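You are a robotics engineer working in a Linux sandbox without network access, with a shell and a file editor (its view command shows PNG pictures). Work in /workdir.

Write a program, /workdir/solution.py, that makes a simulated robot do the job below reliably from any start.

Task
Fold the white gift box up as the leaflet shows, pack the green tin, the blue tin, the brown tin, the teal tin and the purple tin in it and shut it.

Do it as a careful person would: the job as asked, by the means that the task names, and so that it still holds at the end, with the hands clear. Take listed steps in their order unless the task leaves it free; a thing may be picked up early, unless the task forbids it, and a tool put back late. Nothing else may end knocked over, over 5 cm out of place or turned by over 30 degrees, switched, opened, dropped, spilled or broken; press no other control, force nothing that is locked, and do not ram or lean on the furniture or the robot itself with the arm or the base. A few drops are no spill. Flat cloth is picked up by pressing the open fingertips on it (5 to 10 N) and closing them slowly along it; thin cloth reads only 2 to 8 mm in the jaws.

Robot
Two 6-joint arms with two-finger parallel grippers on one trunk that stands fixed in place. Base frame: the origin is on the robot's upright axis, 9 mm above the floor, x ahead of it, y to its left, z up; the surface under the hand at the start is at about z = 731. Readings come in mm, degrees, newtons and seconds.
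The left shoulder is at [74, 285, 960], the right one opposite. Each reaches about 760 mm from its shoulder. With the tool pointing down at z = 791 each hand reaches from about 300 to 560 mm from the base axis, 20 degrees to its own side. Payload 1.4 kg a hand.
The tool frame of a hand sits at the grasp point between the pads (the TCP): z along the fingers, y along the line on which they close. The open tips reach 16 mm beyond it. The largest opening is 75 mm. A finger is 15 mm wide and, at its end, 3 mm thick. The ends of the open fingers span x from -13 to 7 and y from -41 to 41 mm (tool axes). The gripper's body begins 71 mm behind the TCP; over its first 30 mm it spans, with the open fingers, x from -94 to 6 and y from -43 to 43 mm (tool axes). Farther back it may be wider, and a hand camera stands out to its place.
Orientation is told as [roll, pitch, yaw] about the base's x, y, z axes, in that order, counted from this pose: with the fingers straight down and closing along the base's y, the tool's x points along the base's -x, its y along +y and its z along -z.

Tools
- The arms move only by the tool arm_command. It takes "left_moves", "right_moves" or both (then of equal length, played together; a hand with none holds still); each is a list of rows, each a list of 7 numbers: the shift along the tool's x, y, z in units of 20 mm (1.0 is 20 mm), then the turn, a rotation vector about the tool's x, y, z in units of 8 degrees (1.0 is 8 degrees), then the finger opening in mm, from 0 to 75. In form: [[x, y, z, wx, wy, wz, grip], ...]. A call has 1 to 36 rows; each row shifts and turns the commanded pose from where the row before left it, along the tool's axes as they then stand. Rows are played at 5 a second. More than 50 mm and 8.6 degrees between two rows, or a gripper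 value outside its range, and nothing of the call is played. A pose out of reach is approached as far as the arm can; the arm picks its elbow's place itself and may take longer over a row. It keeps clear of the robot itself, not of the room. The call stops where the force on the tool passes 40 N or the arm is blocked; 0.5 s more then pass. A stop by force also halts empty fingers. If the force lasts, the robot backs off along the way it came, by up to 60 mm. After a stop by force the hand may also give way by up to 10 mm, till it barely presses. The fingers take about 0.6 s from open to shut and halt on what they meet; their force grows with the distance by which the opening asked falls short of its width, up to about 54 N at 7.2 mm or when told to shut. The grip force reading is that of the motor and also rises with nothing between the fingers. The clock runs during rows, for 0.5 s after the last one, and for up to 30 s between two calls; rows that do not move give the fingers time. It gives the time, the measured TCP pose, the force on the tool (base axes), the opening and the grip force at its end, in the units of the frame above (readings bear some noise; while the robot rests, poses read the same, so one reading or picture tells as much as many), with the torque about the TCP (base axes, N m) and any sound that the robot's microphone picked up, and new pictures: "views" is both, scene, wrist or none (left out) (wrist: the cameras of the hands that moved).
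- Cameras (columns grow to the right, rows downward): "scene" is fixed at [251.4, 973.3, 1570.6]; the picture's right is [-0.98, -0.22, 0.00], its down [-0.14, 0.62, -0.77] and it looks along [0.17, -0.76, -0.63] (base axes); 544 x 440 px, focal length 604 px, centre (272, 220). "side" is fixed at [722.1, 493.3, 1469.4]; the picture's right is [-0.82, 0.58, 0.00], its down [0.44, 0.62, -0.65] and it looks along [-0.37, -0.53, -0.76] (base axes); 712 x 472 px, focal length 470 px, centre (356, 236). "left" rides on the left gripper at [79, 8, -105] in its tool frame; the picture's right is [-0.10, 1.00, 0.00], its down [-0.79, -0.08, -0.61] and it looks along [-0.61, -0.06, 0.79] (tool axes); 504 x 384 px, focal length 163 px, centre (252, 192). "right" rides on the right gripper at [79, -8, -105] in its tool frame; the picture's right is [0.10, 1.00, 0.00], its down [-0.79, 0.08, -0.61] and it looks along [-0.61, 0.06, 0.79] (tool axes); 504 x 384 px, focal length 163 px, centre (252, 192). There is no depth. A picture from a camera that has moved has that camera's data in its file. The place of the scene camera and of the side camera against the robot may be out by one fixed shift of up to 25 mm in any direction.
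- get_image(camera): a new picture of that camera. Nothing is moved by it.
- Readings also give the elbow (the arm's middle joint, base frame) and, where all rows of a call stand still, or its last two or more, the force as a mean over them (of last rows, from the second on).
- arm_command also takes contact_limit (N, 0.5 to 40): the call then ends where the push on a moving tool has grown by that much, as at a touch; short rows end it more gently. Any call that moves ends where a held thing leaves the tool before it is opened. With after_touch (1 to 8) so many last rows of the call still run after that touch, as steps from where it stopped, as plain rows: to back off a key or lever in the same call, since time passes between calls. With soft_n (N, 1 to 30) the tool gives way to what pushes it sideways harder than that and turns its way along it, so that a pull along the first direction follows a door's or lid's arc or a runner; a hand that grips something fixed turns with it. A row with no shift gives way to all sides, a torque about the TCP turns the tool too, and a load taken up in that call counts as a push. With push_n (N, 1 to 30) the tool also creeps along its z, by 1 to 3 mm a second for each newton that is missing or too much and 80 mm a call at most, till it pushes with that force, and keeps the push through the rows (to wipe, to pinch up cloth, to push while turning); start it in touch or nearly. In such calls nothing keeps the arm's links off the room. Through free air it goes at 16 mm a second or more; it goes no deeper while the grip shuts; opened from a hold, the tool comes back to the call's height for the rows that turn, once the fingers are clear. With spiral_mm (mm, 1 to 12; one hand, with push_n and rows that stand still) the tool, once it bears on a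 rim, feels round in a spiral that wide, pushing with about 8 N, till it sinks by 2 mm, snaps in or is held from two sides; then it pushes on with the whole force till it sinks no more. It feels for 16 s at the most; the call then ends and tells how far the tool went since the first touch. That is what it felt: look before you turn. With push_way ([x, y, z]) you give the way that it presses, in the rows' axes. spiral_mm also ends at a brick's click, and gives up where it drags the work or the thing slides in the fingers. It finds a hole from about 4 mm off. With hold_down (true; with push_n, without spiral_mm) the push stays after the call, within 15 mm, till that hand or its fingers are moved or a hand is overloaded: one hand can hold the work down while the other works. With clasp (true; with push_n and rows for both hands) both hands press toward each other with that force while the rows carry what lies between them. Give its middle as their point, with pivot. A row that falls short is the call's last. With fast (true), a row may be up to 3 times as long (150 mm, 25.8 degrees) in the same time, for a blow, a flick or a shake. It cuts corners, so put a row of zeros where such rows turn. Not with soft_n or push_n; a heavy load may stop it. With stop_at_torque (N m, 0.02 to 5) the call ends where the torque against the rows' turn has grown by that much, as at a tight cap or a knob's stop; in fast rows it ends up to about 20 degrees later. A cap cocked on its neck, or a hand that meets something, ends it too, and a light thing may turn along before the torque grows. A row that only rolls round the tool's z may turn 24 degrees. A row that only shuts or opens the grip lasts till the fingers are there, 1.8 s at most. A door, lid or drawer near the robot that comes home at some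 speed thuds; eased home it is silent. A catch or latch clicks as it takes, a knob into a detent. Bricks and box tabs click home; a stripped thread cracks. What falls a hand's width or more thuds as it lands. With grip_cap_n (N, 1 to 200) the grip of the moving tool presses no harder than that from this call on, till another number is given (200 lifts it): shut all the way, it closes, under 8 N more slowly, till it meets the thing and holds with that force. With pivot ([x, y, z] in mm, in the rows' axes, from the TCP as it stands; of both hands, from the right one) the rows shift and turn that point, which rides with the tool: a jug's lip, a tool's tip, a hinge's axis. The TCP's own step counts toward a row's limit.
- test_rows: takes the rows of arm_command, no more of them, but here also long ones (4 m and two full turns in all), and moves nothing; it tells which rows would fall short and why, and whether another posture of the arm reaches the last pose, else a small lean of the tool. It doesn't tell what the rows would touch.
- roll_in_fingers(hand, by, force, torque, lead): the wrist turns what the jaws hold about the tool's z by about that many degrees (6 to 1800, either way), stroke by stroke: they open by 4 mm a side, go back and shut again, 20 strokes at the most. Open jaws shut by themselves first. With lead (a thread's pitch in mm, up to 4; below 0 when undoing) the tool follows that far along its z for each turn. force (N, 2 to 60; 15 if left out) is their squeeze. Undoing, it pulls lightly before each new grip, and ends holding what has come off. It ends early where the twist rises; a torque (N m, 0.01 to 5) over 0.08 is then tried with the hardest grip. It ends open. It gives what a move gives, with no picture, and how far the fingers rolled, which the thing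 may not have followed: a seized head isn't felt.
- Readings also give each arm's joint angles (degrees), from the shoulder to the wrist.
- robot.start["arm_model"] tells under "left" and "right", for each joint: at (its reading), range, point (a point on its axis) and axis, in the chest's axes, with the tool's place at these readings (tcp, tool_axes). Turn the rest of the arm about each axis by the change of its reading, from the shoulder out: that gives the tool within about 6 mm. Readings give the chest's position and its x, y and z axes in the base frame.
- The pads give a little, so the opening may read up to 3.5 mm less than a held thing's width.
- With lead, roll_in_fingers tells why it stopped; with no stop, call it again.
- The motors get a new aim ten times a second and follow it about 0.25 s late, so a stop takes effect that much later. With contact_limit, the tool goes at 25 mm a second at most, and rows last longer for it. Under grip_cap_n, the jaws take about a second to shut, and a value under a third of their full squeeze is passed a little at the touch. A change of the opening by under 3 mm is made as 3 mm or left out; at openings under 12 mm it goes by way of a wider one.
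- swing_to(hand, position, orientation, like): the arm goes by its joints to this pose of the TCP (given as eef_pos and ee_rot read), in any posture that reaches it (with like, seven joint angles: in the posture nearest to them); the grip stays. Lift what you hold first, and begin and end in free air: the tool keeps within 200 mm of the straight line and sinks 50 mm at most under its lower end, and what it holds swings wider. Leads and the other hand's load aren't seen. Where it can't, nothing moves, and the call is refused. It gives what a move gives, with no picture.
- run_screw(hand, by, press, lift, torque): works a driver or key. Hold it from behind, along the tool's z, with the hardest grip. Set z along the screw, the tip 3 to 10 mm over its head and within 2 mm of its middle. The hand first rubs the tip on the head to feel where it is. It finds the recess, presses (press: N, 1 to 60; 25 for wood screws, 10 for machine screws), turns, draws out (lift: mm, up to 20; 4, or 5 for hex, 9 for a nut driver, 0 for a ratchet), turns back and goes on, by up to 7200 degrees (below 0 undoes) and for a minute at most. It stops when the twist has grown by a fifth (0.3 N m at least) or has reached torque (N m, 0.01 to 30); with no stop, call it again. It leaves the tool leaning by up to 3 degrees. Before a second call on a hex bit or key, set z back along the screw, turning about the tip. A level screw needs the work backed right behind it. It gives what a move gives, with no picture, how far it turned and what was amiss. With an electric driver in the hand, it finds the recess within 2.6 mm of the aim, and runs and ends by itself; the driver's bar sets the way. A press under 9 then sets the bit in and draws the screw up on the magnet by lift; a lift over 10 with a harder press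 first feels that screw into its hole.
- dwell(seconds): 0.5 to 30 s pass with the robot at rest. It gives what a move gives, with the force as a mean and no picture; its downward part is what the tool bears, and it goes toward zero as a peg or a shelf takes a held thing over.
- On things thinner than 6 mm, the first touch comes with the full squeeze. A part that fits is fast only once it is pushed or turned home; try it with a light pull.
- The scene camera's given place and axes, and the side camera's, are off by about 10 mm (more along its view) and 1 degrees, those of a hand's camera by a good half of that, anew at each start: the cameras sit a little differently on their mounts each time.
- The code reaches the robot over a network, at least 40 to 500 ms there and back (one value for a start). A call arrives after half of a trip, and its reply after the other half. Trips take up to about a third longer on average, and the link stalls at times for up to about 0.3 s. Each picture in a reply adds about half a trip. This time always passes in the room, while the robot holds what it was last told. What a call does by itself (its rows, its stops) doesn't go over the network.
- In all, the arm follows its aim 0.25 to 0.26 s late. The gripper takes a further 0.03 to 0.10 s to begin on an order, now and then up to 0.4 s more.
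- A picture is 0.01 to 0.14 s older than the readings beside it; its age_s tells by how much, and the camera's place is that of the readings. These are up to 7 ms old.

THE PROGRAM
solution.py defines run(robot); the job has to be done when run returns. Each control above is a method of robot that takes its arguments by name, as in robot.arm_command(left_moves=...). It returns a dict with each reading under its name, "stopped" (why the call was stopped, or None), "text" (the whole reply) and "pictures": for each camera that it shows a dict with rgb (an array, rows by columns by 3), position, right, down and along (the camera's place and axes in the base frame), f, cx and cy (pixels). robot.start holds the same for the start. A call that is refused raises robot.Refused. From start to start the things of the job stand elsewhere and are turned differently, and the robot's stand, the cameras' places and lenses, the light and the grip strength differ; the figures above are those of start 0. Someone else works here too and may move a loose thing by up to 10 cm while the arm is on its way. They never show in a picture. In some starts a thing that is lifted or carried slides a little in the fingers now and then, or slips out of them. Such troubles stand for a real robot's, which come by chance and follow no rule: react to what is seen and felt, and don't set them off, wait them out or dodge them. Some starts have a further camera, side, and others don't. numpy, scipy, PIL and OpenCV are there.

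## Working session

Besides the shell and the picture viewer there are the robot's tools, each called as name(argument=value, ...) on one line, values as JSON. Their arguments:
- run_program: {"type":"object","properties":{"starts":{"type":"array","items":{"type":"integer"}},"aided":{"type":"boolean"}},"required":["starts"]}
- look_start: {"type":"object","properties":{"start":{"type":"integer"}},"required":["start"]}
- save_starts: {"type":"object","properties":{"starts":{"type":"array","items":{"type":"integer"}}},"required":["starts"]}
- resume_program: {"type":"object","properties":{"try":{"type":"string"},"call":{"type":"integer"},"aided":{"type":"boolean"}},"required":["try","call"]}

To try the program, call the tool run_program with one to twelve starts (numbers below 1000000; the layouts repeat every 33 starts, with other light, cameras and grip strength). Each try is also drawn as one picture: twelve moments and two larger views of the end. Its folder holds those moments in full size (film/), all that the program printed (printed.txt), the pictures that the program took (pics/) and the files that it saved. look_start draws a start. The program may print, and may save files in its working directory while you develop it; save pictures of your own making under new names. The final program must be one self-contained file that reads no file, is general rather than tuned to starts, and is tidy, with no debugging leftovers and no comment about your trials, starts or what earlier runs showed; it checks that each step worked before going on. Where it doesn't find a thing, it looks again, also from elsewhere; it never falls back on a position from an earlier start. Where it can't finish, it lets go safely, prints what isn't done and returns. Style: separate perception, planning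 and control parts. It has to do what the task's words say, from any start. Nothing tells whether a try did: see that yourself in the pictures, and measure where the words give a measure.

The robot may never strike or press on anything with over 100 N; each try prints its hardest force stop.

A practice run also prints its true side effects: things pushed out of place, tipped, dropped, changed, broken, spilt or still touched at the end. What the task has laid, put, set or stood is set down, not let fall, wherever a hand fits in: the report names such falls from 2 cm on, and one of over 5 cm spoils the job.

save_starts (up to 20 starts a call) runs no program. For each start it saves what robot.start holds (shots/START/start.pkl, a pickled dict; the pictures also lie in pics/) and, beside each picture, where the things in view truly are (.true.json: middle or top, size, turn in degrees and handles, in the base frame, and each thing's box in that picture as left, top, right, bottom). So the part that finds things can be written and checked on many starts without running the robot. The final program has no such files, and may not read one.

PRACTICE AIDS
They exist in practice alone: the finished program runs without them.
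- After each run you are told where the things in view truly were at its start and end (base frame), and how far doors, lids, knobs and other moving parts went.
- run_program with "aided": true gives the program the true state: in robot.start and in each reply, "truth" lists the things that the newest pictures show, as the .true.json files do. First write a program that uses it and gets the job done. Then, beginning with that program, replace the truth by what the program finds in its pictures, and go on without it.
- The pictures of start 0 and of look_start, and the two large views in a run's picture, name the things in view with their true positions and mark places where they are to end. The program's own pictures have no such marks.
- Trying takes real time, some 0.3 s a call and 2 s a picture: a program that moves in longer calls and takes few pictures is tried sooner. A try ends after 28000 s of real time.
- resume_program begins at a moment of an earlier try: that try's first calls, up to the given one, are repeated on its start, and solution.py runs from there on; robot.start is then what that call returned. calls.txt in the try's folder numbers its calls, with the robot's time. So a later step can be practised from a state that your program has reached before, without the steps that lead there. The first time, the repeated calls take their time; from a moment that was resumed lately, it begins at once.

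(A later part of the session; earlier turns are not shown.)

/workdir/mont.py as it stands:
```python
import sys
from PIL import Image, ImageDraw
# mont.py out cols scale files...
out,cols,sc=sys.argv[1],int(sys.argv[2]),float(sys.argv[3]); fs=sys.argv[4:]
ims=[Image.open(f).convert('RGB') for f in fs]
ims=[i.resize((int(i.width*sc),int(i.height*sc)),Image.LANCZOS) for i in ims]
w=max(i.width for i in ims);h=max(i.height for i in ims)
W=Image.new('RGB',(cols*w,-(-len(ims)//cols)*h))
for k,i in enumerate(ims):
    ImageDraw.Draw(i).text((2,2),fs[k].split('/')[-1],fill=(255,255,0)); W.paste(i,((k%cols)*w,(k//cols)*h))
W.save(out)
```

```bash
cd /workdir && cat exp/lib3.py; cat exp/e29.py
```

```text
ALL=list(PANELS)
def pad_options(marks,axis,lean,touch,pitches=(0,15,30,40),hands=HANDS,cost=0,**details):
    """marks(side): stroke with the pad of the finger that is outermost"""
    out=[]
    for way in (1,-1):
        att=attitudes([azimuth(way*axis)],pitches,[-way*lean],lambda f,p,r:(p/80)**2)
        side=np.sign(att[0][0][:,1]@np.cross(EZ,axis))
        out+=[Option(h,marks(side),att,touch,cost,side=side,**details) for h in hands]
    return out
def hold_options(points,angles,touch,gap=60,facings=range(-120,121,20),F=20,cost=lambda p:0):
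    att=attitudes(facings,(0,20,35),(0,),lambda f,p,r:(p/80)**2)
    return [Option(h,[Mark((*p,3),(5,0,FINGER_END),gap,(0,0,-F),angles=a) for a in angles],att,touch,cost(p),p=vec(*p,0),F=F) for h in HANDS for p in points]
def hold(d,c):
    m=c.marks[-1]
    d.to(c,Mark(m.point+(0,0,18),m.spot,m.gap))
    d.do(c,[Mark(m.point,m.spot,m.gap)]+[Mark(m.point,m.spot,m.gap,(0,0,-c.F*k)) for k in (.2,.45,.7,1,1)],'hold',stride=5)
def unhold(d,c,look=True):
    m=c.marks[-1];a=d.rig.aim[c.hand].placed(inverse(d.E.box()));T=inverse(d.E.box())@d.rig.tool(c.hand)
    d.go('',stride=15,look=look,**{c.hand:[a.toward(Aim(T,a.gap),k) for k in (.4,.8,1)]+[Aim(pose(None,(0,0,72))@T,a.gap)]})
def both(d,c,hc,marks,tag,share=.5,**kw):
    d.side[c.hand]=np.sign(marks[-1].spot[1]);a=d.rig.aim[hc.hand].placed(inverse(d.E.box()))
    d.go(tag,**kw,**{c.hand:[m.aim(c.attitude) for m in marks],hc.hand:[Aim(a.tool,a.gap,-share*np.multiply(m.force,(1,1,0))-hc.F*EZ,shut=a.shut) for m in marks]})
def edge_mark(pivot,axis,side,skew,r,th,N=0,T=0,up=0):
    R=turn(axis,th);o=R@np.cross(EZ,axis)
    return Mark(pivot+r*o+up*EZ,finger_spot(side,70,4),70,N*(skew-o)+T*R@EZ)
def lift_marks(F,L,N,top):
    ths=np.r_[1,np.linspace(3,top,int(L*np.radians(top)/22)+2)]
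    return ([F(L+7,0,up=9),F(L+7,0,up=4),F(L+7,0),F(L+7,0,0,-4),F(L+3,0,1,-4),F(L,0,N/2,-4),F(L,0,N+1,-4),F(L,0,N+1,-3),F(L,0,N,0)]+[F(L,t,N,200/L*min(1,t/12)) for t in ths],
      [F(L,t,N*.7) for t in ths[:1:-1]]+[F(L+12,3),F(L+12,3,up=45)])
def offline(c,h): return (abs(c.y-h.p[1])/80)**3
def tilt(d,name,N=7,top=45):
    pn=PANELS[name];axis=-pn.axis;L=226.5;s=np.sign(pn.hinge[0]);H=pn.hinge*(1,1,0)
    opts=sum([pad_options(lambda side:[edge_mark(H+y*EY,axis,side,0,*a) for a in ((L+7,0,0,-4),(L,0,N,-4),(L,top/2,N),(L,top,N))],axis,6,ALL,y=y) for y in (-60,-30,0,30,60)],[])
    c,hc=d.planner().best_pair(opts,hold_options([(s*110,y) for y in (-60,-30,0,30,60)],[{}],ALL,gap=20,facings=(-120,-90,-60,-30,30,60,90,120),cost=lambda p:(p[1]/150)**2),offline);tell(c,hc)
    hold(d,hc)
    F=lambda *a,**k:edge_mark(H+c.y*EY,axis,c.side,(hc.p[1]-c.y)/245*EY,*a,**k)
    d.to(c,F(L+7,0,up=18))
    up,down=lift_marks(F,L,N,top)
    both(d,c,hc,up,'up');d.wait(4);both(d,c,hc,down,'')
    d.park(c.hand);unhold(d,hc);d.park(hc.hand);d.fake(name,14)
def wall_mark(name,y,side,skew,th,F=0,out=0,up=0,down=0,L=43.5):
    pn=PANELS[name];o=np.cross(EZ,pn.axis);R=turn(pn.axis,th);lap=np.interp(th,(30,80),(9,12))
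    p=pn.hinge+y*EY+(R@(L*o-1.5*EZ)-lap*EZ if th<90 else R@((L-lap)*o-1.5*EZ));p[2]=max(p[2],0)
    g=np.interp(th,(30,90),(65,25))
    return Mark(p+out*o+up*EZ,finger_spot(side,g,4),g,F*(turn(pn.axis,max(th,75))@EZ+skew)-down*EZ,angles={name:th})
def sweep(d,name,goal,Fn=6.5,more=()):
    pn=PANELS[name];th0=d.spy.ang.get(name,15);s=np.sign(pn.hinge[0]);other='side-' if s>0 else 'side+'
    opts=sum([pad_options(lambda side:[wall_mark(name,y,side,0,th0,out=7,down=3)]+[wall_mark(name,y,side,0,t,Fn) for t in (th0,90,goal)],pn.axis,6,ALL,y=y) for y in (-60,-30,0,30,60)],[])
    flat=d.spy.ang.get(other,0)<30
    c,hc=d.planner().best_pair(opts,hold_options([(-s*(80 if flat else 62),y) for y in (-60,-30,0,30,60)],[{name:90}],['floor',other],gap=20,facings=(-120,-90,-60,60,90,120)),offline);tell(c,hc)
    hold(d,hc)
    F=lambda *a,**k:wall_mark(name,c.y,c.side,(hc.p[1]-c.y)/200*EY,*a,**k)
    d.to(c,F(th0,out=7,up=25))
    ths=np.linspace(th0,goal,int((goal-th0)/9)+1)[1:]
    both(d,c,hc,[F(th0,out=7,up=u) for u in (12,4,0)]+[F(th0,out=7,down=3),F(th0,1,down=3),F(th0,Fn/2,down=3),F(th0,Fn,down=3)]+[F(t,Fn) for t in ths],'sweep')
    for Fn in more:
        both(d,c,hc,[F(goal,Fn-2),F(goal,Fn),F(goal,Fn)],'more');d.wait(2)
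        p=apply(inverse(d.E.box())@d.rig.tool(c.hand),finger_spot(c.side,d.rig.gap(c.hand),4))-pn.hinge;est=np.degrees(np.arctan2(p[2],s*p[0])+1.5/np.hypot(p[0],p[2]));print('   est',round(est),d.spy.ang.get(name))
        if d.spy.ang.get(name,0)>148: break
    d.wait(10)
    both(d,c,hc,[F(t,Fn*max(0,1-k/5)) for k,t in enumerate(np.linspace(goal,goal*.5-5,8))]+[F(goal*.5-5,up=45)],'back',look=True)
    d.fake(name,.6*goal-3);d.park(c.hand);unhold(d,hc,False);d.park(hc.hand)

def ear_mark(d,name,th,F=0,out=0,up=0,r=39):
    pn=PANELS[name];fr=panel_frames({pn.parent:d.E.angles()[pn.parent],name:th})[name];n=fr[:3,2]
    p=apply(fr,pn.hinge+r*np.cross(EZ,pn.axis)-1.5*EZ);p[2]=np.interp(th,(20,70),(10,20))+up
    return Mark(p-out*n,(-1,0,FINGER_END),0,F*n,angles={name:th},against=n)
def ear_options(d,n,goal,hands=HANDS):
    sx,sy=np.sign(PANELS[n].hinge[:2])
    att=attitudes(sy*np.r_[45:136:15],(0,-15),(0,),lambda f,p,r:(p/80)**2+((abs(f)-90)/100)**2)
    att=(np.concatenate([turn(EY,sx*l)@att[0] for l in (0,15)]),np.r_[att[1]+.3,att[1]])
    return [Option(h,[ear_mark(d,n,t,out=8*(t==0)) for t in (0,70,goal)],att,ALL) for h in hands]
def ears(d,names,goal=130):
    s=np.sign(PANELS[names[0]].hinge[1])
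    c,hc=d.planner().best_pair(ear_options(d,names[0],goal),hold_options([(0,-s*y) for y in (115,160)],[{}],['floor','front','back','lid','rim','inner'],gap=60,cost=lambda p:abs(p[1])/600));tell(c,hc)
    hold(d,hc)
    for n in names:
        c=d.planner().best(ear_options(d,n,goal,[c.hand]),d.others());tell(c)
        F=lambda *a,**k:ear_mark(d,n,*a,**k)
        t0=d.spy.ang.get(n,0);d.to(c,F(t0,out=10));both(d,c,hc,[F(t,1) for t in np.linspace(t0,goal,12)],'ear');d.wait(8)
        both(d,c,hc,[F(t) for t in np.linspace(goal,65,6)]+[F(65,up=55)],'back',look=True);d.fake(n,80)
    d.park(c.hand);unhold(d,hc,False);d.park(hc.hand)
def chain_mark(pivot,axis,L,side,th,F=0,out=0,up=0,down=0,name=None):
    o=np.cross(EZ,axis);p=pivot+turn(axis,th)@(L*o-1.5*EZ)-np.interp(th,(20,80),(14,55))*EZ;p[2]=max(p[2],0)
    return Mark(p+out*o+up*EZ,finger_spot(side,70,4),70,F*turn(axis,max(th,75))@EZ-down*EZ,angles={name:th})
def front(d,N=6):
    pn=PANELS['front'];H=pn.hinge*(1,1,0);L=90.5
    opts=pad_options(lambda side:[edge_mark(H,pn.axis,side,0,*a) for a in ((L+7,0,0,-4),(L,0,N,-4))]+[chain_mark(H,pn.axis,L,side,90,3,name='front')],pn.axis,6,ALL,pitches=(0,15))
    c,hc=d.planner().best_pair(opts,hold_options([(0,y) for y in (30,45,60)],[{}],['floor','back','lid'],gap=40,F=25));tell(c,hc)
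    hold(d,hc)
    F=lambda *a,**k:edge_mark(H,pn.axis,c.side,0,*a,**k)
    d.to(c,F(L+7,0,up=18));up,down=lift_marks(F,L,N,45)
    both(d,c,hc,up,'up');d.wait(4);d.log('held',[c.hand]);both(d,c,hc,down[:-1]+[F(L+15,3,up=70)],'down',look=True);d.fake('front',15)
    return c,hc
HX=-45
def roll_mark(side,u,z,lean,gap=0,F=(0,0),shut=False,**angles):
    return Mark((HX,u-96.5,z),finger_spot(side,gap,-1),gap,(0,*F),turn(EX,lean),angles,shut=shut)
def hem_marks(side,th0,lean=25,r=34):
    M=lambda *a,**k:roll_mark(side,*a,**k);sin,cos=lambda a:np.sin(np.radians(a)),lambda a:np.cos(np.radians(a))
    out=[M(-90*cos(th0)-14,max(1,90*sin(th0)-18),lean)]+[M(-80*cos(t)-4,max(1,90*sin(t)-16),lean,0,(2.5,0),front=t) for t in np.linspace(th0,90,5)]
    for al in range(10,91,10):
        u=r*sin(al)-4*cos(al)
        out+=[M(u,45+r*cos(al)+1.5*sin(al),lean,u+22,(4.5*cos(al),-5.5*sin(al)),front=90,rim=al)]
    down=[M(np.interp(z,(30,46),(30,r)),z,np.interp(z,(18,38),(0,lean)),np.interp(z,(32,46),(36,r+22)),(np.interp(z,(34,46),(2,0)),-np.interp(z,(10,35),(3,7))),front=90,rim=90,inner=np.degrees(np.arctan2(46.5-z,r-6.8))) for z in np.arange(43,9,-3)]
    shut=[M(g-1.5,10,0,g,(1,-2),front=90,rim=90,inner=90) for g in (28,23,18,14,10)]
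    return out,down,shut+[M(8.5,10,0,10,(1,-2),True,front=90,rim=90,inner=90)]*3
def hem(d,hc,hand):
    opts=[];e=apply(panel_frames(d.spy.ang)['inner'],(0,-187,1.5));th0=np.degrees(np.arctan2(e[2]-1.5,-96.5-e[1]));assert th0>6
    for f in (0,180):
        side=1 if f==0 else -1;a,b,c=hem_marks(side,th0)
        opts+=[Option(hand,[a[0],a[5],a[-1],b[-1],c[-1]],attitudes([f],(20,),(0,),lambda f,p,r:(p/80)**2),ALL,side=side)]
    c=d.planner().best(opts,d.others());tell(c)
    a,b,s=hem_marks(c.side,th0)
    d.to(c,a[0],top=110);both(d,c,hc,a[1:6],'wall',stride=10);both(d,c,hc,a[6:12],'60');both(d,c,hc,a[12:],'90');both(d,c,hc,b,'down');both(d,c,hc,s[:5],'shut');both(d,c,hc,s[4:5],'shut')
    for n in ('front','rim','inner'): d.fake(n,90)
    unhold(d,hc)
    att=attitudes((-120,-105,-90,-75,-60,60,75,90),(-15,0,10,20,30),(-15,0,15),lambda f,p,r:(p/40)**2+(r/40)**2+((abs(f)-90)/60)**2)
    P=lambda x,z,F=0:Mark((x,-92,z),(-1,0,FINGER_END),0,(0,0,-F))
    pc=d.planner().best([Option(hc.hand,[P(x,60),P(x,46,25)],att,ALL,x=x) for x in (40,55,70)],d.others());tell(pc)
    d.to(pc,P(pc.x,60),top=90);d.do(pc,[P(pc.x,50)],'touch',stride=4)
    for F in (6,12,18,24,30): d.do(pc,[P(pc.x,48,F-3),P(pc.x,48,F)],'press',stride=4)
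    d.wait(8)
    d.do(pc,[P(pc.x,48,F) for F in (20,10,0)]+[P(pc.x,100)],'free',look=True)
    d.do(c,[roll_mark(c.side,3.4+g/2,z,0,g) for g,z in ((14,10),(30,10),(30,75))],'off',look=True)
def tray_holds(angles,F=25,cost=lambda p:(p[1]/120)**2,xs=(-45,0,45),ys=(-45,-20,10)):
    att=attitudes(range(-90,121,30),(0,20,35),(-25,-12,0,12,25),lambda f,p,r:(p/80)**2+(r/60)**2)
    return [Option(h,[Mark((x,y,3),(2,0,FINGER_END),0,(0,0,-F),angles=a) for a in angles],att,['floor'],cost((x,y)),F=F) for h in HANDS for x in xs for y in ys]
def flap_mark(side,b,l,lean,lap,gap,F=(0,0),shut=False,x=0):
    a=dict(back=b,lid=l);e=apply(panel_frames(a)['lid'],(x,358,0));R=turn(EX,-lean);ch=unit((e-(x,96.5,0)))
    return Mark(e,finger_spot(side,gap,2,FINGER_END-lap),gap,F[0]*ch+F[1]*np.cross(EX,ch),R,a,shut=shut)
def bent_mark(b,l,p,M,gap=3,out=0):
    a=dict(back=b,lid=l,flap=p)
    return Mark(apply(panel_frames(a)['flap'],(0,358,1.5)),(2,0,FINGER_END-28+out),gap,swing=turn(EX,b+l+p-90),angles=a,shut=gap==3,torque=M*EX)
def back(d,N=3.5):
    pn=PANELS['back'];H=pn.hinge*(1,1,0);L=261.5
    def marks(side,l0):
        G=lambda *a,**k:flap_mark(side,*a,**k)
        near=[G(0,l0,45,-35,60),G(0,l0,45,28,60)]
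        near[0].spot[1]-=side*22;near[1].spot[1]-=side*8
        over=[G(b,l,45,28,g,(0,1)) for b,l,g in [(0,l0,60),(7,l0+7,60),(13,l0+14,50),(13,max(l0+16,32),30)]]
        shut=[G(13,32,45,28,g,(0,1)) for g in (20,10,3)]+[G(13,32,45,28,3,(0,1),True)]*2
        pull=[G(b,l,90-b-l+b/9,28,3,(T,1),True) for b,l,T in [(14,31,2),(16,30,3)]+[(b,28,4) for b in np.linspace(20,92,14)]]
        rel=[bent_mark(b,l,p,M) for b,l,p,M in [*np.linspace((85,28,0,0),(52,22,0,0),6),*np.linspace((52,22,10,.02),(45,22,100,.08),14)]]
        off=[bent_mark(*a) for a in np.linspace((45,22,100,.08),(45,20,57,0),8)]+[bent_mark(45,20,57,0,24),bent_mark(45,20,57,0,24,45)]
        return near,over,shut,pull,rel,off
    opts=[]
    for f,side in ((0,1),(180,-1)):
        near,over,shut,pull,rel,off=marks(side,10)
        opts+=[Option(h,[*near,over[-1],pull[8],pull[-1],rel[10],rel[15],rel[-1],off[-1]],attitudes([f],(0,15,25,32,40),(0,),lambda f,p,r:(p/80)**2),ALL,side=side) for h in HANDS]
    c,hc=d.planner().best_pair(opts,tray_holds([dict(back=90,lid=33)],28,lambda p:((p[1]-40)/80)**2,ys=(-40,-20,0,20,40)));tell(c,hc)
    hold(d,hc)
    e=d.planner().best(pad_options(lambda side:[edge_mark(H,pn.axis,side,0,*a) for a in ((L+7,0,0,-4),(L,0,N,-4),(L,42,N))],pn.axis,6,ALL,hands=[c.hand]),d.others())
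    F=lambda *a,**k:edge_mark(H,pn.axis,e.side,0,*a,**k)
    d.to(e,F(L+7,0,up=18));up,down=lift_marks(F,L,N,42)
    both(d,e,hc,up,'up');d.wait(4);both(d,e,hc,down[:-1]+[F(L+15,3,up=90)],'down');d.fake('lid',10)
    d.measure([c.hand],[dict(back=0,lid=l) for l in np.arange(0,30,1.)])
    near,over,shut,pull,rel,off=marks(c.side,d.E.angles()['lid']+1.2*d.E.angles()['back'])
    d.to(c,near[0],top=100)
    for ms,tag in ((near[1:]+over,'over'),(shut,'shut'),(pull[:6],'pull'),(pull[6:],'pull')): both(d,c,hc,ms,'',stride=15);d.see(tag,c.hand)
    d.wait(10);both(d,c,hc,rel,'');d.see('flap',c.hand);d.wait(10);both(d,c,hc,off,'');d.E.expect_angle('back',38,9);d.E.expect_angle('lid',20,9);d.E.expect_angle('flap',57,4);d.park(c.hand);d.lidm(HANDS,38,20,25);d.see('rel',c.hand);unhold(d,hc);d.park(hc.hand)
def twist_mark(d,name,end,phi,dg=0,gap=3,out=0,shut=False,M=0,lag=0):
    pn=PANELS[name];A=d.E.angles();a={name:phi,'back':A['back']+.4*dg,'lid':A['lid']+.6*dg};fr=panel_frames(a)[name];o=np.cross(EZ,pn.axis)
    p=pn.hinge+(16*o+40*EY if name!='flap' else 18*o+end*48*EX if end else 12*o)
    return Mark(apply(panel_frames({**a,name:phi-lag})[name],p),(0,0,FINGER_END+out),gap,swing=fr[:3,:3],angles={**a,name:phi-lag},shut=shut,torque=M*fr[:3,:3]@pn.axis)
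def twist_attitudes(name,end=0):
    pn=PANELS[name];o=np.cross(EZ,pn.axis);out=[]
    for k in (range(40,111,10) if name!='flap' else range(10,61,10) if end else range(50,131,10)):
        z=-(np.cos(np.radians(k))*((end or 1)*EX if name=='flap' else EY)+np.sin(np.radians(k))*o)
        for side in (1,-1):
            x=np.cross(side*EZ,z)
            if x@o<.6: out+=[(np.column_stack([x,side*EZ,z]),0)]
    return np.array([a for a,_ in out]),np.array([c for _,c in out])
def twist_options(d,name,goal):
    F=lambda *a,**k:twist_mark(d,name,*a,**k)
    return [Option(h,[F(e,p0,0,60,out=40,lag=p0),F(e,p0,0,60,lag=p0)]+[F(e,p,g) for p,g in zip(np.linspace(p0,goal,5),np.linspace(0,dg,5))]+[F(e,.6*goal,0,24,out=45)],twist_attitudes(name,e),ALL,p0/100,dg=dg,p0=p0,end=e) for h in HANDS for p0 in (0,20,40,55) for dg in ((4,) if name=='flap' else (15,30)) for e in ((-1,0,1) if name=='flap' else (0,))]
def twist_panel(d,name,goal=150):
    opts=twist_options(d,name,goal)
    try: c,hc=d.planner().best_pair(opts,tray_holds([{}],15,lambda p:0));tell(c,hc);print('   dg,p0',c.dg,c.p0)
    except Trouble: why(d.planner(),opts);raise
    p0=c.p0;F=lambda *a,**k:twist_mark(d,name,c.end,*a,**k)
    hold(d,hc)
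    d.to(c,F(p0,0,60,out=45,lag=p0));d.do(c,[F(p0,0,60,lag=p0)],'in',stride=12)
    cl=[F(p0,0,3+45*k,lag=p0*k) for k in np.linspace(1,.2,6)]+[F(p0,shut=True)]*2
    ms=[F(p,g,shut=True,M=.1) for p,g in zip(np.linspace(p0,goal,16),np.linspace(0,c.dg,16))];ps=np.linspace(goal,.6*goal,8)
    rel=[F(p,g,shut=True) for p,g in zip(ps,np.linspace(c.dg,0,8))]+[F(ps[-1],0,24),F(ps[-1],0,24,out=45)]
    d.do(c,cl,'shut',stride=12);d.do(c,ms);d.see('twist',c.hand);d.wait(10);d.do(c,rel);d.E.expect_angle(name,.6*goal,5)
    d.park(c.hand);d.onem(HANDS,name,.6*goal);d.see('off',c.hand);unhold(d,hc);d.park(hc.hand)
def move_tray(d,x,y,yaw):
    B=d.E.box();C=inverse(B)@pose(turn(EZ,yaw),(x,y,B[2,3]))
    M=lambda p,z,gap,k=0,shut=False:Mark((*p,z),(0,0,FINGER_END),gap,shut=shut,carry=blend(np.eye(4),C,k))
    walls=[((x,-93),(0,180),10) for x in (-30,0,30)]+[((s*91.5,y),(90,-90),3) for s in (1,-1) for y in (-40,0)]
    c=d.planner().best([Option(h,[M(p,18,40,k) for k in np.linspace(0,1,7)],attitudes(f,(0,15,30),(0,),lambda f,p,r:(p/80)**2),ALL,p=p,w=w) for h in HANDS for p,f,w in walls],d.others());tell(c)
    d.to(c,M(c.p,18,40),top=90);d.rig.settle(c.hand)
    d.do(c,[M(c.p,18,c.w)]+[M(c.p,18,c.w,0,True)]*2+[M(c.p,21,c.w,k,True) for k in np.linspace(0,1,12)]+[M(c.p,18,c.w,1,True)]*2+[M(c.p,18,40,1),M(c.p,95,40,1)],stride=20)
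    d.E.expect_shift(4,2,B@C);d.look(c.hand);d.log('moved',[c.hand]);d.park(c.hand)
    if DRY: d.spy.B=B@C;d.E.expect_shift(4,2,B@C)
def pack(d,tins):
    for t,p in zip(tins,((-45,-50),(-45,15),(45,-50),(45,15))):
        q=apply(inverse(d.E.box()),t);d.spy.tins=[x for x in d.spy.tins if x is not t]
        M=lambda p,z,gap=OPEN:Mark((*p[:2],z),(-2,0,7),gap)
        ms=[M(q,18),M(q,18,45),M(q,100,45),M(p,100,45),M(p,21,45),M(p,21,58),M(p,90,58)]
        c=d.planner().best([Option('right',ms,attitudes(range(-30,121,15),(0,15,30,45),(0,),lambda f,p,r:(p/80)**2),['floor'])],d.others());tell(c)
        d.to(c,ms[0],top=90);d.do(c,[ms[1]]*2+ms[2:4]);d.rig.settle(c.hand);d.do(c,ms[4:5]*2,'put',stride=12);d.do(c,ms[5:6]*2+ms[6:]);d.look(c.hand);d.spy.tins.append(list(apply(d.E.box(),(*p,16))))
    d.park('right')
def wing_mark(name,b,l,phi,T=0,gap=3,out=0):
    pn=PANELS[name];a={name:phi,'back':b,'lid':l};fr=panel_frames(a)[name];p=apply(fr,pn.hinge+16*np.cross(EZ,pn.axis)+50*EY);ch=unit((p-(0,96.5,0))*(0,1,1))
    return Mark(p,(0,0,FINGER_END+out),gap,T*ch+min(T,1)*np.cross(EX,ch),fr[:3,:3],a,shut=gap==3)
def pull_by_wing(d,name,l1=33,spots=None):
    A=d.E.angles();b0,l0,w=A['back'],A['lid'],A[name];F=lambda *a,**k:wing_mark(name,*a,**k)
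    ms=[F(b0,l0,w,0,36,40),F(b0,l0,w,0,36)]+[F(b0,l0,w)]*2+[F(*a) for a in [*np.linspace((b0,l0,w,0),(b0+15,40,w,5),4),*np.linspace((b0+20,40,w,5),(92,l1,w+10,5),14)]]
    off=[F(*a) for a in np.linspace((90,l1,w+10,3),(45,22,w,0),8)]+[F(45,22,w,0,24),F(45,22,w,0,24,45)]
    opts=[Option(h,[*ms[:2],ms[10],ms[-1],off[-1]],twist_attitudes(name),ALL) for h in HANDS]
    try: c,hc=d.planner().best_pair(opts,tray_holds([dict(back=90,lid=l1)],26,**spots or {}));tell(c,hc)
    except Trouble: why(d.planner(),opts);raise
    hold(d,hc);d.to(c,ms[0]);both(d,c,hc,ms[1:],'',stride=15);d.see('pulled',c.hand);d.wait(15);both(d,c,hc,off,'')
    d.E.expect_angle('back',45,9);d.E.expect_angle('lid',22,9);d.park(c.hand);unhold(d,hc);d.park(hc.hand);d.lidm(HANDS,45,22,25);d.see('rel',c.hand)
def fork_mark(s,b,l,w,N,gap,out=0,along=130,r=19,down=0):
    n='wing+' if s>0 else 'wing-';a={'wing+':w,'wing-':w,'back':b,'lid':l};fr=panel_frames(a)[n]
    return Mark(apply(fr,(s*(WING_HINGE+r),LID_HINGE+along,0))+s*out*EX,finger_spot(-s,gap,6),gap,-s*N*EX-down*EZ,angles=a)
def tuck(d,N=5):
    A=d.E.angles();b0,l0=round(A['back']),round(A['lid'])
    rows=[(b0,l0,74,0,0,25),(b0,l0,74,0,0),(b0,l0,96,N,0),(b0,l0,96,N,0),(50,45,96,N,0),(62,60,96,N,0),(68,65,96,N,0),(76,66,96,N,0),(86,66,96,N,0),(90,70,96,N,0)]
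    cs={}
    for h,s in (('left',-1),('right',1)):
        ms=[fork_mark(s,*r) for r in rows]
        o=[Option(h,ms,attitudes([90-12*s],(0,10,20,30),[s*45],lambda f,p,r:(p/40)**2),ALL,s=s)]
        try: cs[h]=d.planner().best(o);tell(cs[h])
        except Trouble: why(d.planner(),o);raise
    for h,c in cs.items(): d.to(c,c.marks[0],top=0);d.rig.settle(h)
    def go(*rs,**k):
        d.go('',stride=12,**{h:[fork_mark(c.s,*r,**k).aim(c.attitude) for r in rs] for h,c in cs.items()});d.see(str(rs[-1][:2]),*HANDS)
    return rows,go
def wtw(name,b,l,phi,s,r=25,gap=3,out=0,M=0,lag=0):
    pn=PANELS[name];a={name:phi,'back':b,'lid':l};fr=panel_frames(a)[name];p=vec(np.sign(pn.hinge[0])*(WING_HINGE+r),LID_HINGE+s,1.5)
    return Mark(apply(panel_frames({**a,name:phi-lag})[name],p),(0,0,FINGER_END+out),gap,swing=fr[:3,:3],angles={**a,name:phi-lag,'flap':-40},shut=gap==3,torque=M*fr[:3,:3]@pn.axis)
def watt(name,ks=range(10,41,5)):
    pn=PANELS[name];o=np.cross(EZ,pn.axis);out=[]
    for k in ks:
        z=-(np.cos(np.radians(k))*EY+np.sin(np.radians(k))*o);x=unit(-o-z*(-o@z))
        out+=[np.column_stack([x,np.cross(z,x),z])]
    return np.array(out),((np.array(ks)-28)/25)**2
def wopts(name,b,l,goal,dgs=(0,15,30),p0s=(0,25,50),s=150):
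    return [Option(h,[wtw(name,b,l,p0,s,gap=60,out=75,lag=p0),wtw(name,b,l,p0,s,gap=60,lag=p0)]+[wtw(name,b+.4*g,l+.6*g,p,s) for p,g in zip(np.linspace(p0,goal,5),np.linspace(0,dg,5))]+[wtw(name,b,l,95,s,gap=24,out=80)],watt(name),ALL,p0/100+(dg==0)*.2,dg=dg,p0=p0,s=s) for h in HANDS for p0 in p0s for dg in dgs]
def twist_wing(d,name,goal=158):
    A=d.E.angles();b,l=A['back'],A['lid'];opts=wopts(name,b,l,goal)
    try: c,hc=d.planner().best_pair(opts,tray_holds([{}],15,lambda p:0));tell(c,hc);print('   dg,p0,k',c.dg,c.p0,round(np.degrees(np.arccos(-c.attitude[1,2]))))
    except Trouble: why(d.planner(),opts);raise
    p0=c.p0;F=lambda p,g=0,**k:wtw(name,b+.4*g,l+.6*g,p,c.s,**k)
    hold(d,hc)
    d.to(c,c.marks[0]);d.do(c,c.marks[1:2],'',stride=12);d.rig.settle(c.hand)
    cl=[F(p0,gap=3.1+45*k,lag=p0*k) for k in np.linspace(1,.1,6)]+[F(p0)]*2
    ms=[F(p,g,M=.2) for p,g in zip(np.linspace(p0,goal,20),np.linspace(0,c.dg,20))]
    rel=[F(p,g) for p,g in zip(np.linspace(goal,95,8),np.linspace(c.dg,0,8))]+[F(95,gap=24),c.marks[-1]]
    d.do(c,cl,stride=12);d.see('shut',c.hand);d.do(c,ms);d.see('twist',c.hand);d.wait(10);d.do(c,rel);d.E.expect_angle(name,95,3)
    d.see('off',c.hand);d.park(c.hand);unhold(d,hc);d.park(hc.hand)
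def push_mark(b,l,r,F,gap=0,out=0,H=0,x=0):
    a=dict(back=b,lid=l);fr=panel_frames(a)['lid']
    return Mark(apply(fr,(x,LID_HINGE+r,-out)),(-1,-gap/2-1,FINGER_END),gap,F*fr[:3,2]-H*EY,angles=a)
def guide_mark(l,dd,gap,lean=30,H=0,V=1,x=0):
    a=dict(back=90,lid=l);fr=panel_frames(a)['lid']
    return Mark(apply(fr,(x,FLAP_HINGE-dd,0)),finger_spot(1,gap,-1),gap,(0,H,-V),turn(EX,lean),a)
def close(d,H=6):
    A=d.E.angles();b0,l0=round(A['back']),round(A['lid'])
    rows=[(b0,l0,165,0,0,22),(60,26,165,.5),(72,30,100,1,30),(82,32,60,1.5,50),(90,42,42,2,50),(90,55,40,3,50)]
    ob=[Option('left',[push_mark(*r) for r in rows],attitudes([0],(0,15,30),(-50,)),['lid','back','flap'])]
    oa=[Option('right',[guide_mark(*r) for r in ((35,30,70),(73,25,30),(90,25,60,0))],attitudes([0],(0,15,30),(0,),lambda f,p,r:(p/40)**2),ALL)]
    try: c,a=d.planner().best_pair(ob,oa);tell(c,a)
    except Trouble: why(d.planner(),ob);why(d.planner(),oa);raise
    d.to(c,c.marks[0])
    for r,m in list(zip(rows,c.marks))[1:]: d.do(c,[m],stride=12);d.log(str(r),['left'])
    d.E.expect_angle('back',90,2);d.E.expect_angle('lid',55,8)
    d.to(a,guide_mark(35,30,70,V=0));d.save('held')
    def go(tag,*rs):
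        ms=[guide_mark(*r) for r in rs];d.side['right']=1
        d.go('',stride=10,right=[m.aim(a.attitude) for m in ms],left=[push_mark(90,55,40,0,50,H=m.force[1]).aim(c.attitude) for m in ms]);d.see(tag,*HANDS)
    d.do(a,[guide_mark(l,30,70) for l in (50,60,66)],stride=12)
    go('down',(72,28,70))
    go('flap',*np.linspace((72,28,70,30,0),(72,25,32,30,H),8))
    go('in',(84,25,32,30,H,2))
    go('roll',(85,25,36,15,0,2),(86,25,60,0,0,2),(90,25,60,0,0,2))
    for V in (5,10,15): go('press',(90,25,60,0,0,V))
    d.wait(10);d.save('pressed')
    go('off',(90,25,60,0,0,0),(70,25,60,0,0,0));d.do(c,[push_mark(90,55,40,0,50,40)]);d.park();d.wait(20);d.see('end','left')
RESUME=('061_start5','pressed')
def exp(d):
    d.cams=('right',);R=attitude(0)
    def go(tag,*rs): d.side['right']=1;d.go('',stride=8,right=[A((0,y,z),R,g,1,(0,0,-F),-1,FINGER_END) for y,z,g,F in rs]);d.see(tag,'right');print('    ',d.spy.ang['lid'],d.spy.ang['back'],d.spy.ang['flap'])
    go('up',(-60,46,60,0),(-60,54,60,0))
    go('shut',(-85,54,0,0))
    for F in (1,3,6,12): go('press',(-85,46,0,F))
    d.wait(10)
    go('off',(-85,46,0,0),(-85,60,0,0))
    go('off',(-85,100,0,0))
    a=d.rig.aim['left'].placed(inverse(d.E.box()))
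    for k in (10,20,40): d.go('',stride=8,left=[Aim(pose(None,(0,k,k/2))@a.tool,a.gap)]);go('B',(-85,100,0,0))
    for k in range(3): d.wait(30);go('wait',(-85,100,0,0))
```

```bash
cd /workdir && cat dry.py dev.py top.py ov.py tr.py show.sh last.sh; ls exp; ls runs | tail -5; ls shots/0 shots/0/pics
```

```text
import sys,pickle,json,glob,time,os
src=open('/workdir/solution.py').read();exec(compile(src,'solution.py','exec'));DRY=True
class Fake:
    Refused=RuntimeError
    def __init__(s,n):
        s.start=pickle.load(open(f'/workdir/shots/{n}/start.pkl','rb'))
        s.start['truth']=json.load(open(glob.glob(f'/workdir/shots/{n}/pics/*side.true.json')[0]))['things']
        s.r={k:v for k,v in s.start.items() if k!='pictures'};s.r.update(text='time_s',stopped=None)
    def arm_command(s,**kw):
        s.r=dict(s.r)
        for h in HANDS:
            T=tool_reading(s.r,h)
            for row in kw.get(h+'_moves',[]):
                T=T@twist(np.r_[np.multiply(row[:3],20),np.multiply(row[3:6],8)]);s.r[h+'_finger_gap']=row[6]
            s.r[h+'_eef_pos']=T[:3,3];s.r[h+'_ee_rot']=Rotation.from_matrix(T[:3,:3]@np.diag([-1.,1,-1])).as_euler('xyz',degrees=True)
        return s.r
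    def dwell(s,**k): return s.r
    get_image=dwell
os.chdir('/tmp')
if '-q' in sys.argv: Dev.log=lambda *a:None
for n in [a for a in sys.argv[1:] if a[0]!='-']:
    t=time.time();print('== dry',n);exp(Dev(Fake(int(n))));print('time',round(time.time()-t,1))
import pickle,sys,glob,json,time
for f in sorted(glob.glob('/workdir/src/*.py')): exec(compile(open(f).read(),f,'exec'))
np.set_printoptions(suppress=True,precision=1,linewidth=200)
def draw_last(E,k=2):
    v,hid,o,fits=E.last
    I=cv2.resize(v.rgb[...,::-1],None,fx=k,fy=k,interpolation=cv2.INTER_CUBIC)
    for p,f,c in zip(o.pixels,fits,o.on_card):
        cv2.circle(I,tuple(int(round(x)) for x in (p+.5)*k-.5),1,((255,200,0) if c else (0,255,0)) if f else ((255,0,255) if c else (0,0,255)),-1)
    return I
def grid(ims,cols,out='/workdir/v/m.png'):
    h=max(i.shape[0] for i in ims);w=max(i.shape[1] for i in ims)
    W=np.zeros((h*-(-len(ims)//cols),w*cols,3),np.uint8)
    for k,i in enumerate(ims): W[k//cols*h:k//cols*h+i.shape[0],k%cols*w:k%cols*w+i.shape[1]]=i
    cv2.imwrite(out,W)
def draw_hull(pic,arms,tools,gaps,k=1.5):
    I=cv2.resize(np.asarray(pic['rgb'])[...,::-1],None,fx=k,fy=k);I=(255*(I/255.)**.6).astype(np.uint8);C=inverse(camera_pose(pic))
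    for h in tools:
        c,r=arms[h].hull(tools[h],gaps[h]);c=apply(C,c)
        for p,rr in list(zip(c,r))[28:]:
            if p[2]>50: cv2.circle(I,(int(k*(pic['cx']+pic['f']*p[0]/p[2])),int(k*(pic['cy']+pic['f']*p[1]/p[2]))),int(k*pic['f']*rr/p[2]),(0,255,0) if h=='left' else (0,0,255),1)
    return I
exec(open('/workdir/dev.py').read())
def truth(n):
    T={}
    for f in glob.glob(f'/workdir/shots/{n}/pics/*.true.json'):
        for t in json.load(open(f))['things']:
            if 'centre' in t: T[(t['name'],tuple(t['centre']))]=t
    return list(T.values())
def topview(pic,z,k=.3,X=(100,950),Y=(-650,750)):
    xs=np.arange(X[1],X[0],-1/k);ys=np.arange(Y[1],Y[0],-1/k);P=np.stack([*np.meshgrid(xs,ys,indexing='ij'),np.full((len(xs),len(ys)),z)],-1)
    c=apply(inverse(camera_pose(pic)),P);uv=c[...,:2]/np.maximum(c[...,2:],1)*pic['f']+(pic['cx']-.5,pic['cy']-.5)
    I=cv2.remap(np.asarray(pic['rgb'])[...,::-1].copy(),uv[...,0].astype('f4'),uv[...,1].astype('f4'),cv2.INTER_LINEAR)
    return (255*(I/255.)**.75).astype('u1'),lambda p:(int((Y[1]-p[1])*k),int((X[1]-p[0])*k))
if __name__=='__main__':
    ims=[]
    for n in map(int,sys.argv[2:]):
        st=pickle.load(open(f'/workdir/shots/{n}/start.pkl','rb'));T=truth(n);b=[t for t in T if t['name']=='white gift box'][0]
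        I,px=topview(st['pictures'][sys.argv[1]],b['foot_top_z'][0])
        for t in T:
            if 'gift' not in t['name']: cv2.circle(I,px(t['centre']),3,(0,255,0) if t['name']=='tin' else (0,0,255),-1)
        for s in (1,-1): cv2.circle(I,px((60,300*s)),int(535*.3),(0,255,255),1)
        cv2.putText(I,str(n),(3,15),0,.6,(0,255,255),2);ims.append(I)
    grid(ims,4)
exec(open('/workdir/dev.py').read())
st,views=pickle.load(open(sys.argv[1]+'/views.pkl','rb'));st=pickle.load(open(sys.argv[1]+'/calls.pkl','rb'))[0]
arms={h:ArmModel(h,st) for h in HANDS};E=Estimator(arms);ims=[]
for i in map(int,sys.argv[2:]):
    n,vd,ang,s0,s1=views[i];v=View(vd['name'],dict(rgb=vd['rgb'],right=vd['stated'][:3,0],down=vd['stated'][:3,1],along=vd['stated'][:3,2],position=vd['stated'][:3,3],f=vd['focal'],cx=vd['centre'][0]+.5,cy=vd['centre'][1]+.5),vd['joints'],vd['gaps'])
    E.state,E.covariance=s0[0].copy(),s0[1].copy();q=E.see_box(v);print(n,v.name,round(q,2),{k:round(x) for k,x in E.angles().items() if k in('back','lid','wing+','wing-','flap')});ims.append(draw_last(E,1.5))
grid(ims,2)
import pickle,sys
st,calls=pickle.load(open(sys.argv[1]+'/calls.pkl','rb'));n0=int(sys.argv[2])
for i,(k,kw,r) in enumerate(calls):
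    a={t['name'][15:]:t['now'] for t in r.get('truth',[]) if 'now' in t and any(w in t['name'] for w in sys.argv[3:])}
    print(n0+i+1,k,r.get('time_s'),a)
for r in $(ls -d /workdir/runs/* | sort | tail -${1:-1}); do echo "== $r"; cut -c1-${3:-220} $r/printed.txt | grep -v '^ *\.\?$' | grep -v '^  File\|^    [a-z^~]' | head -${2:-60}; done
ls -d /workdir/runs/* | sort | tail -${1:-1}
e1.py
e10.py
e11.py
e12.py
e13.py
e14.py
e15.py
e16.py
e17.py
e18.py
e19.py
e2.py
e20.py
e21.py
e22.py
e23.py
e24.py
e25.py
e26.py
e27.py
e28.py
e29.py
e3.py
e4.py
e5.py
e6.py
e7.py
e8.py
e9.py
lib0.py
lib1.py
lib2.py
lib3.py
t.py
tail.py
059_start5
060_start5
061_start5
062_start5
063_start5
shots/0:
pics
start.pkl

shots/0/pics:
000_left.json
000_left.png
000_left.true.json
000_right.json
000_right.png
000_right.true.json
000_scene.json
000_scene.png
000_scene.true.json
000_side.json
000_side.png
000_side.true.json
```

```bash
cd /workdir && python3 top.py side 0 1 2 3 4 5 6 7 8 9 10 11 12 13 14 15 && cp v/m.png v/m1.png && python3 top.py side 16 17 18 19 20 21 22 23 24 25 26 27 28 29 30 31 && cp v/m.png v/m2.png && python3 mont.py v/m.png 2 1.2 shots/5/pics/000_side.png shots/5/pics/000_scene.png shots/5/pics/000_left.png shots/5/pics/000_right.png
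```

```text
(no output)
```

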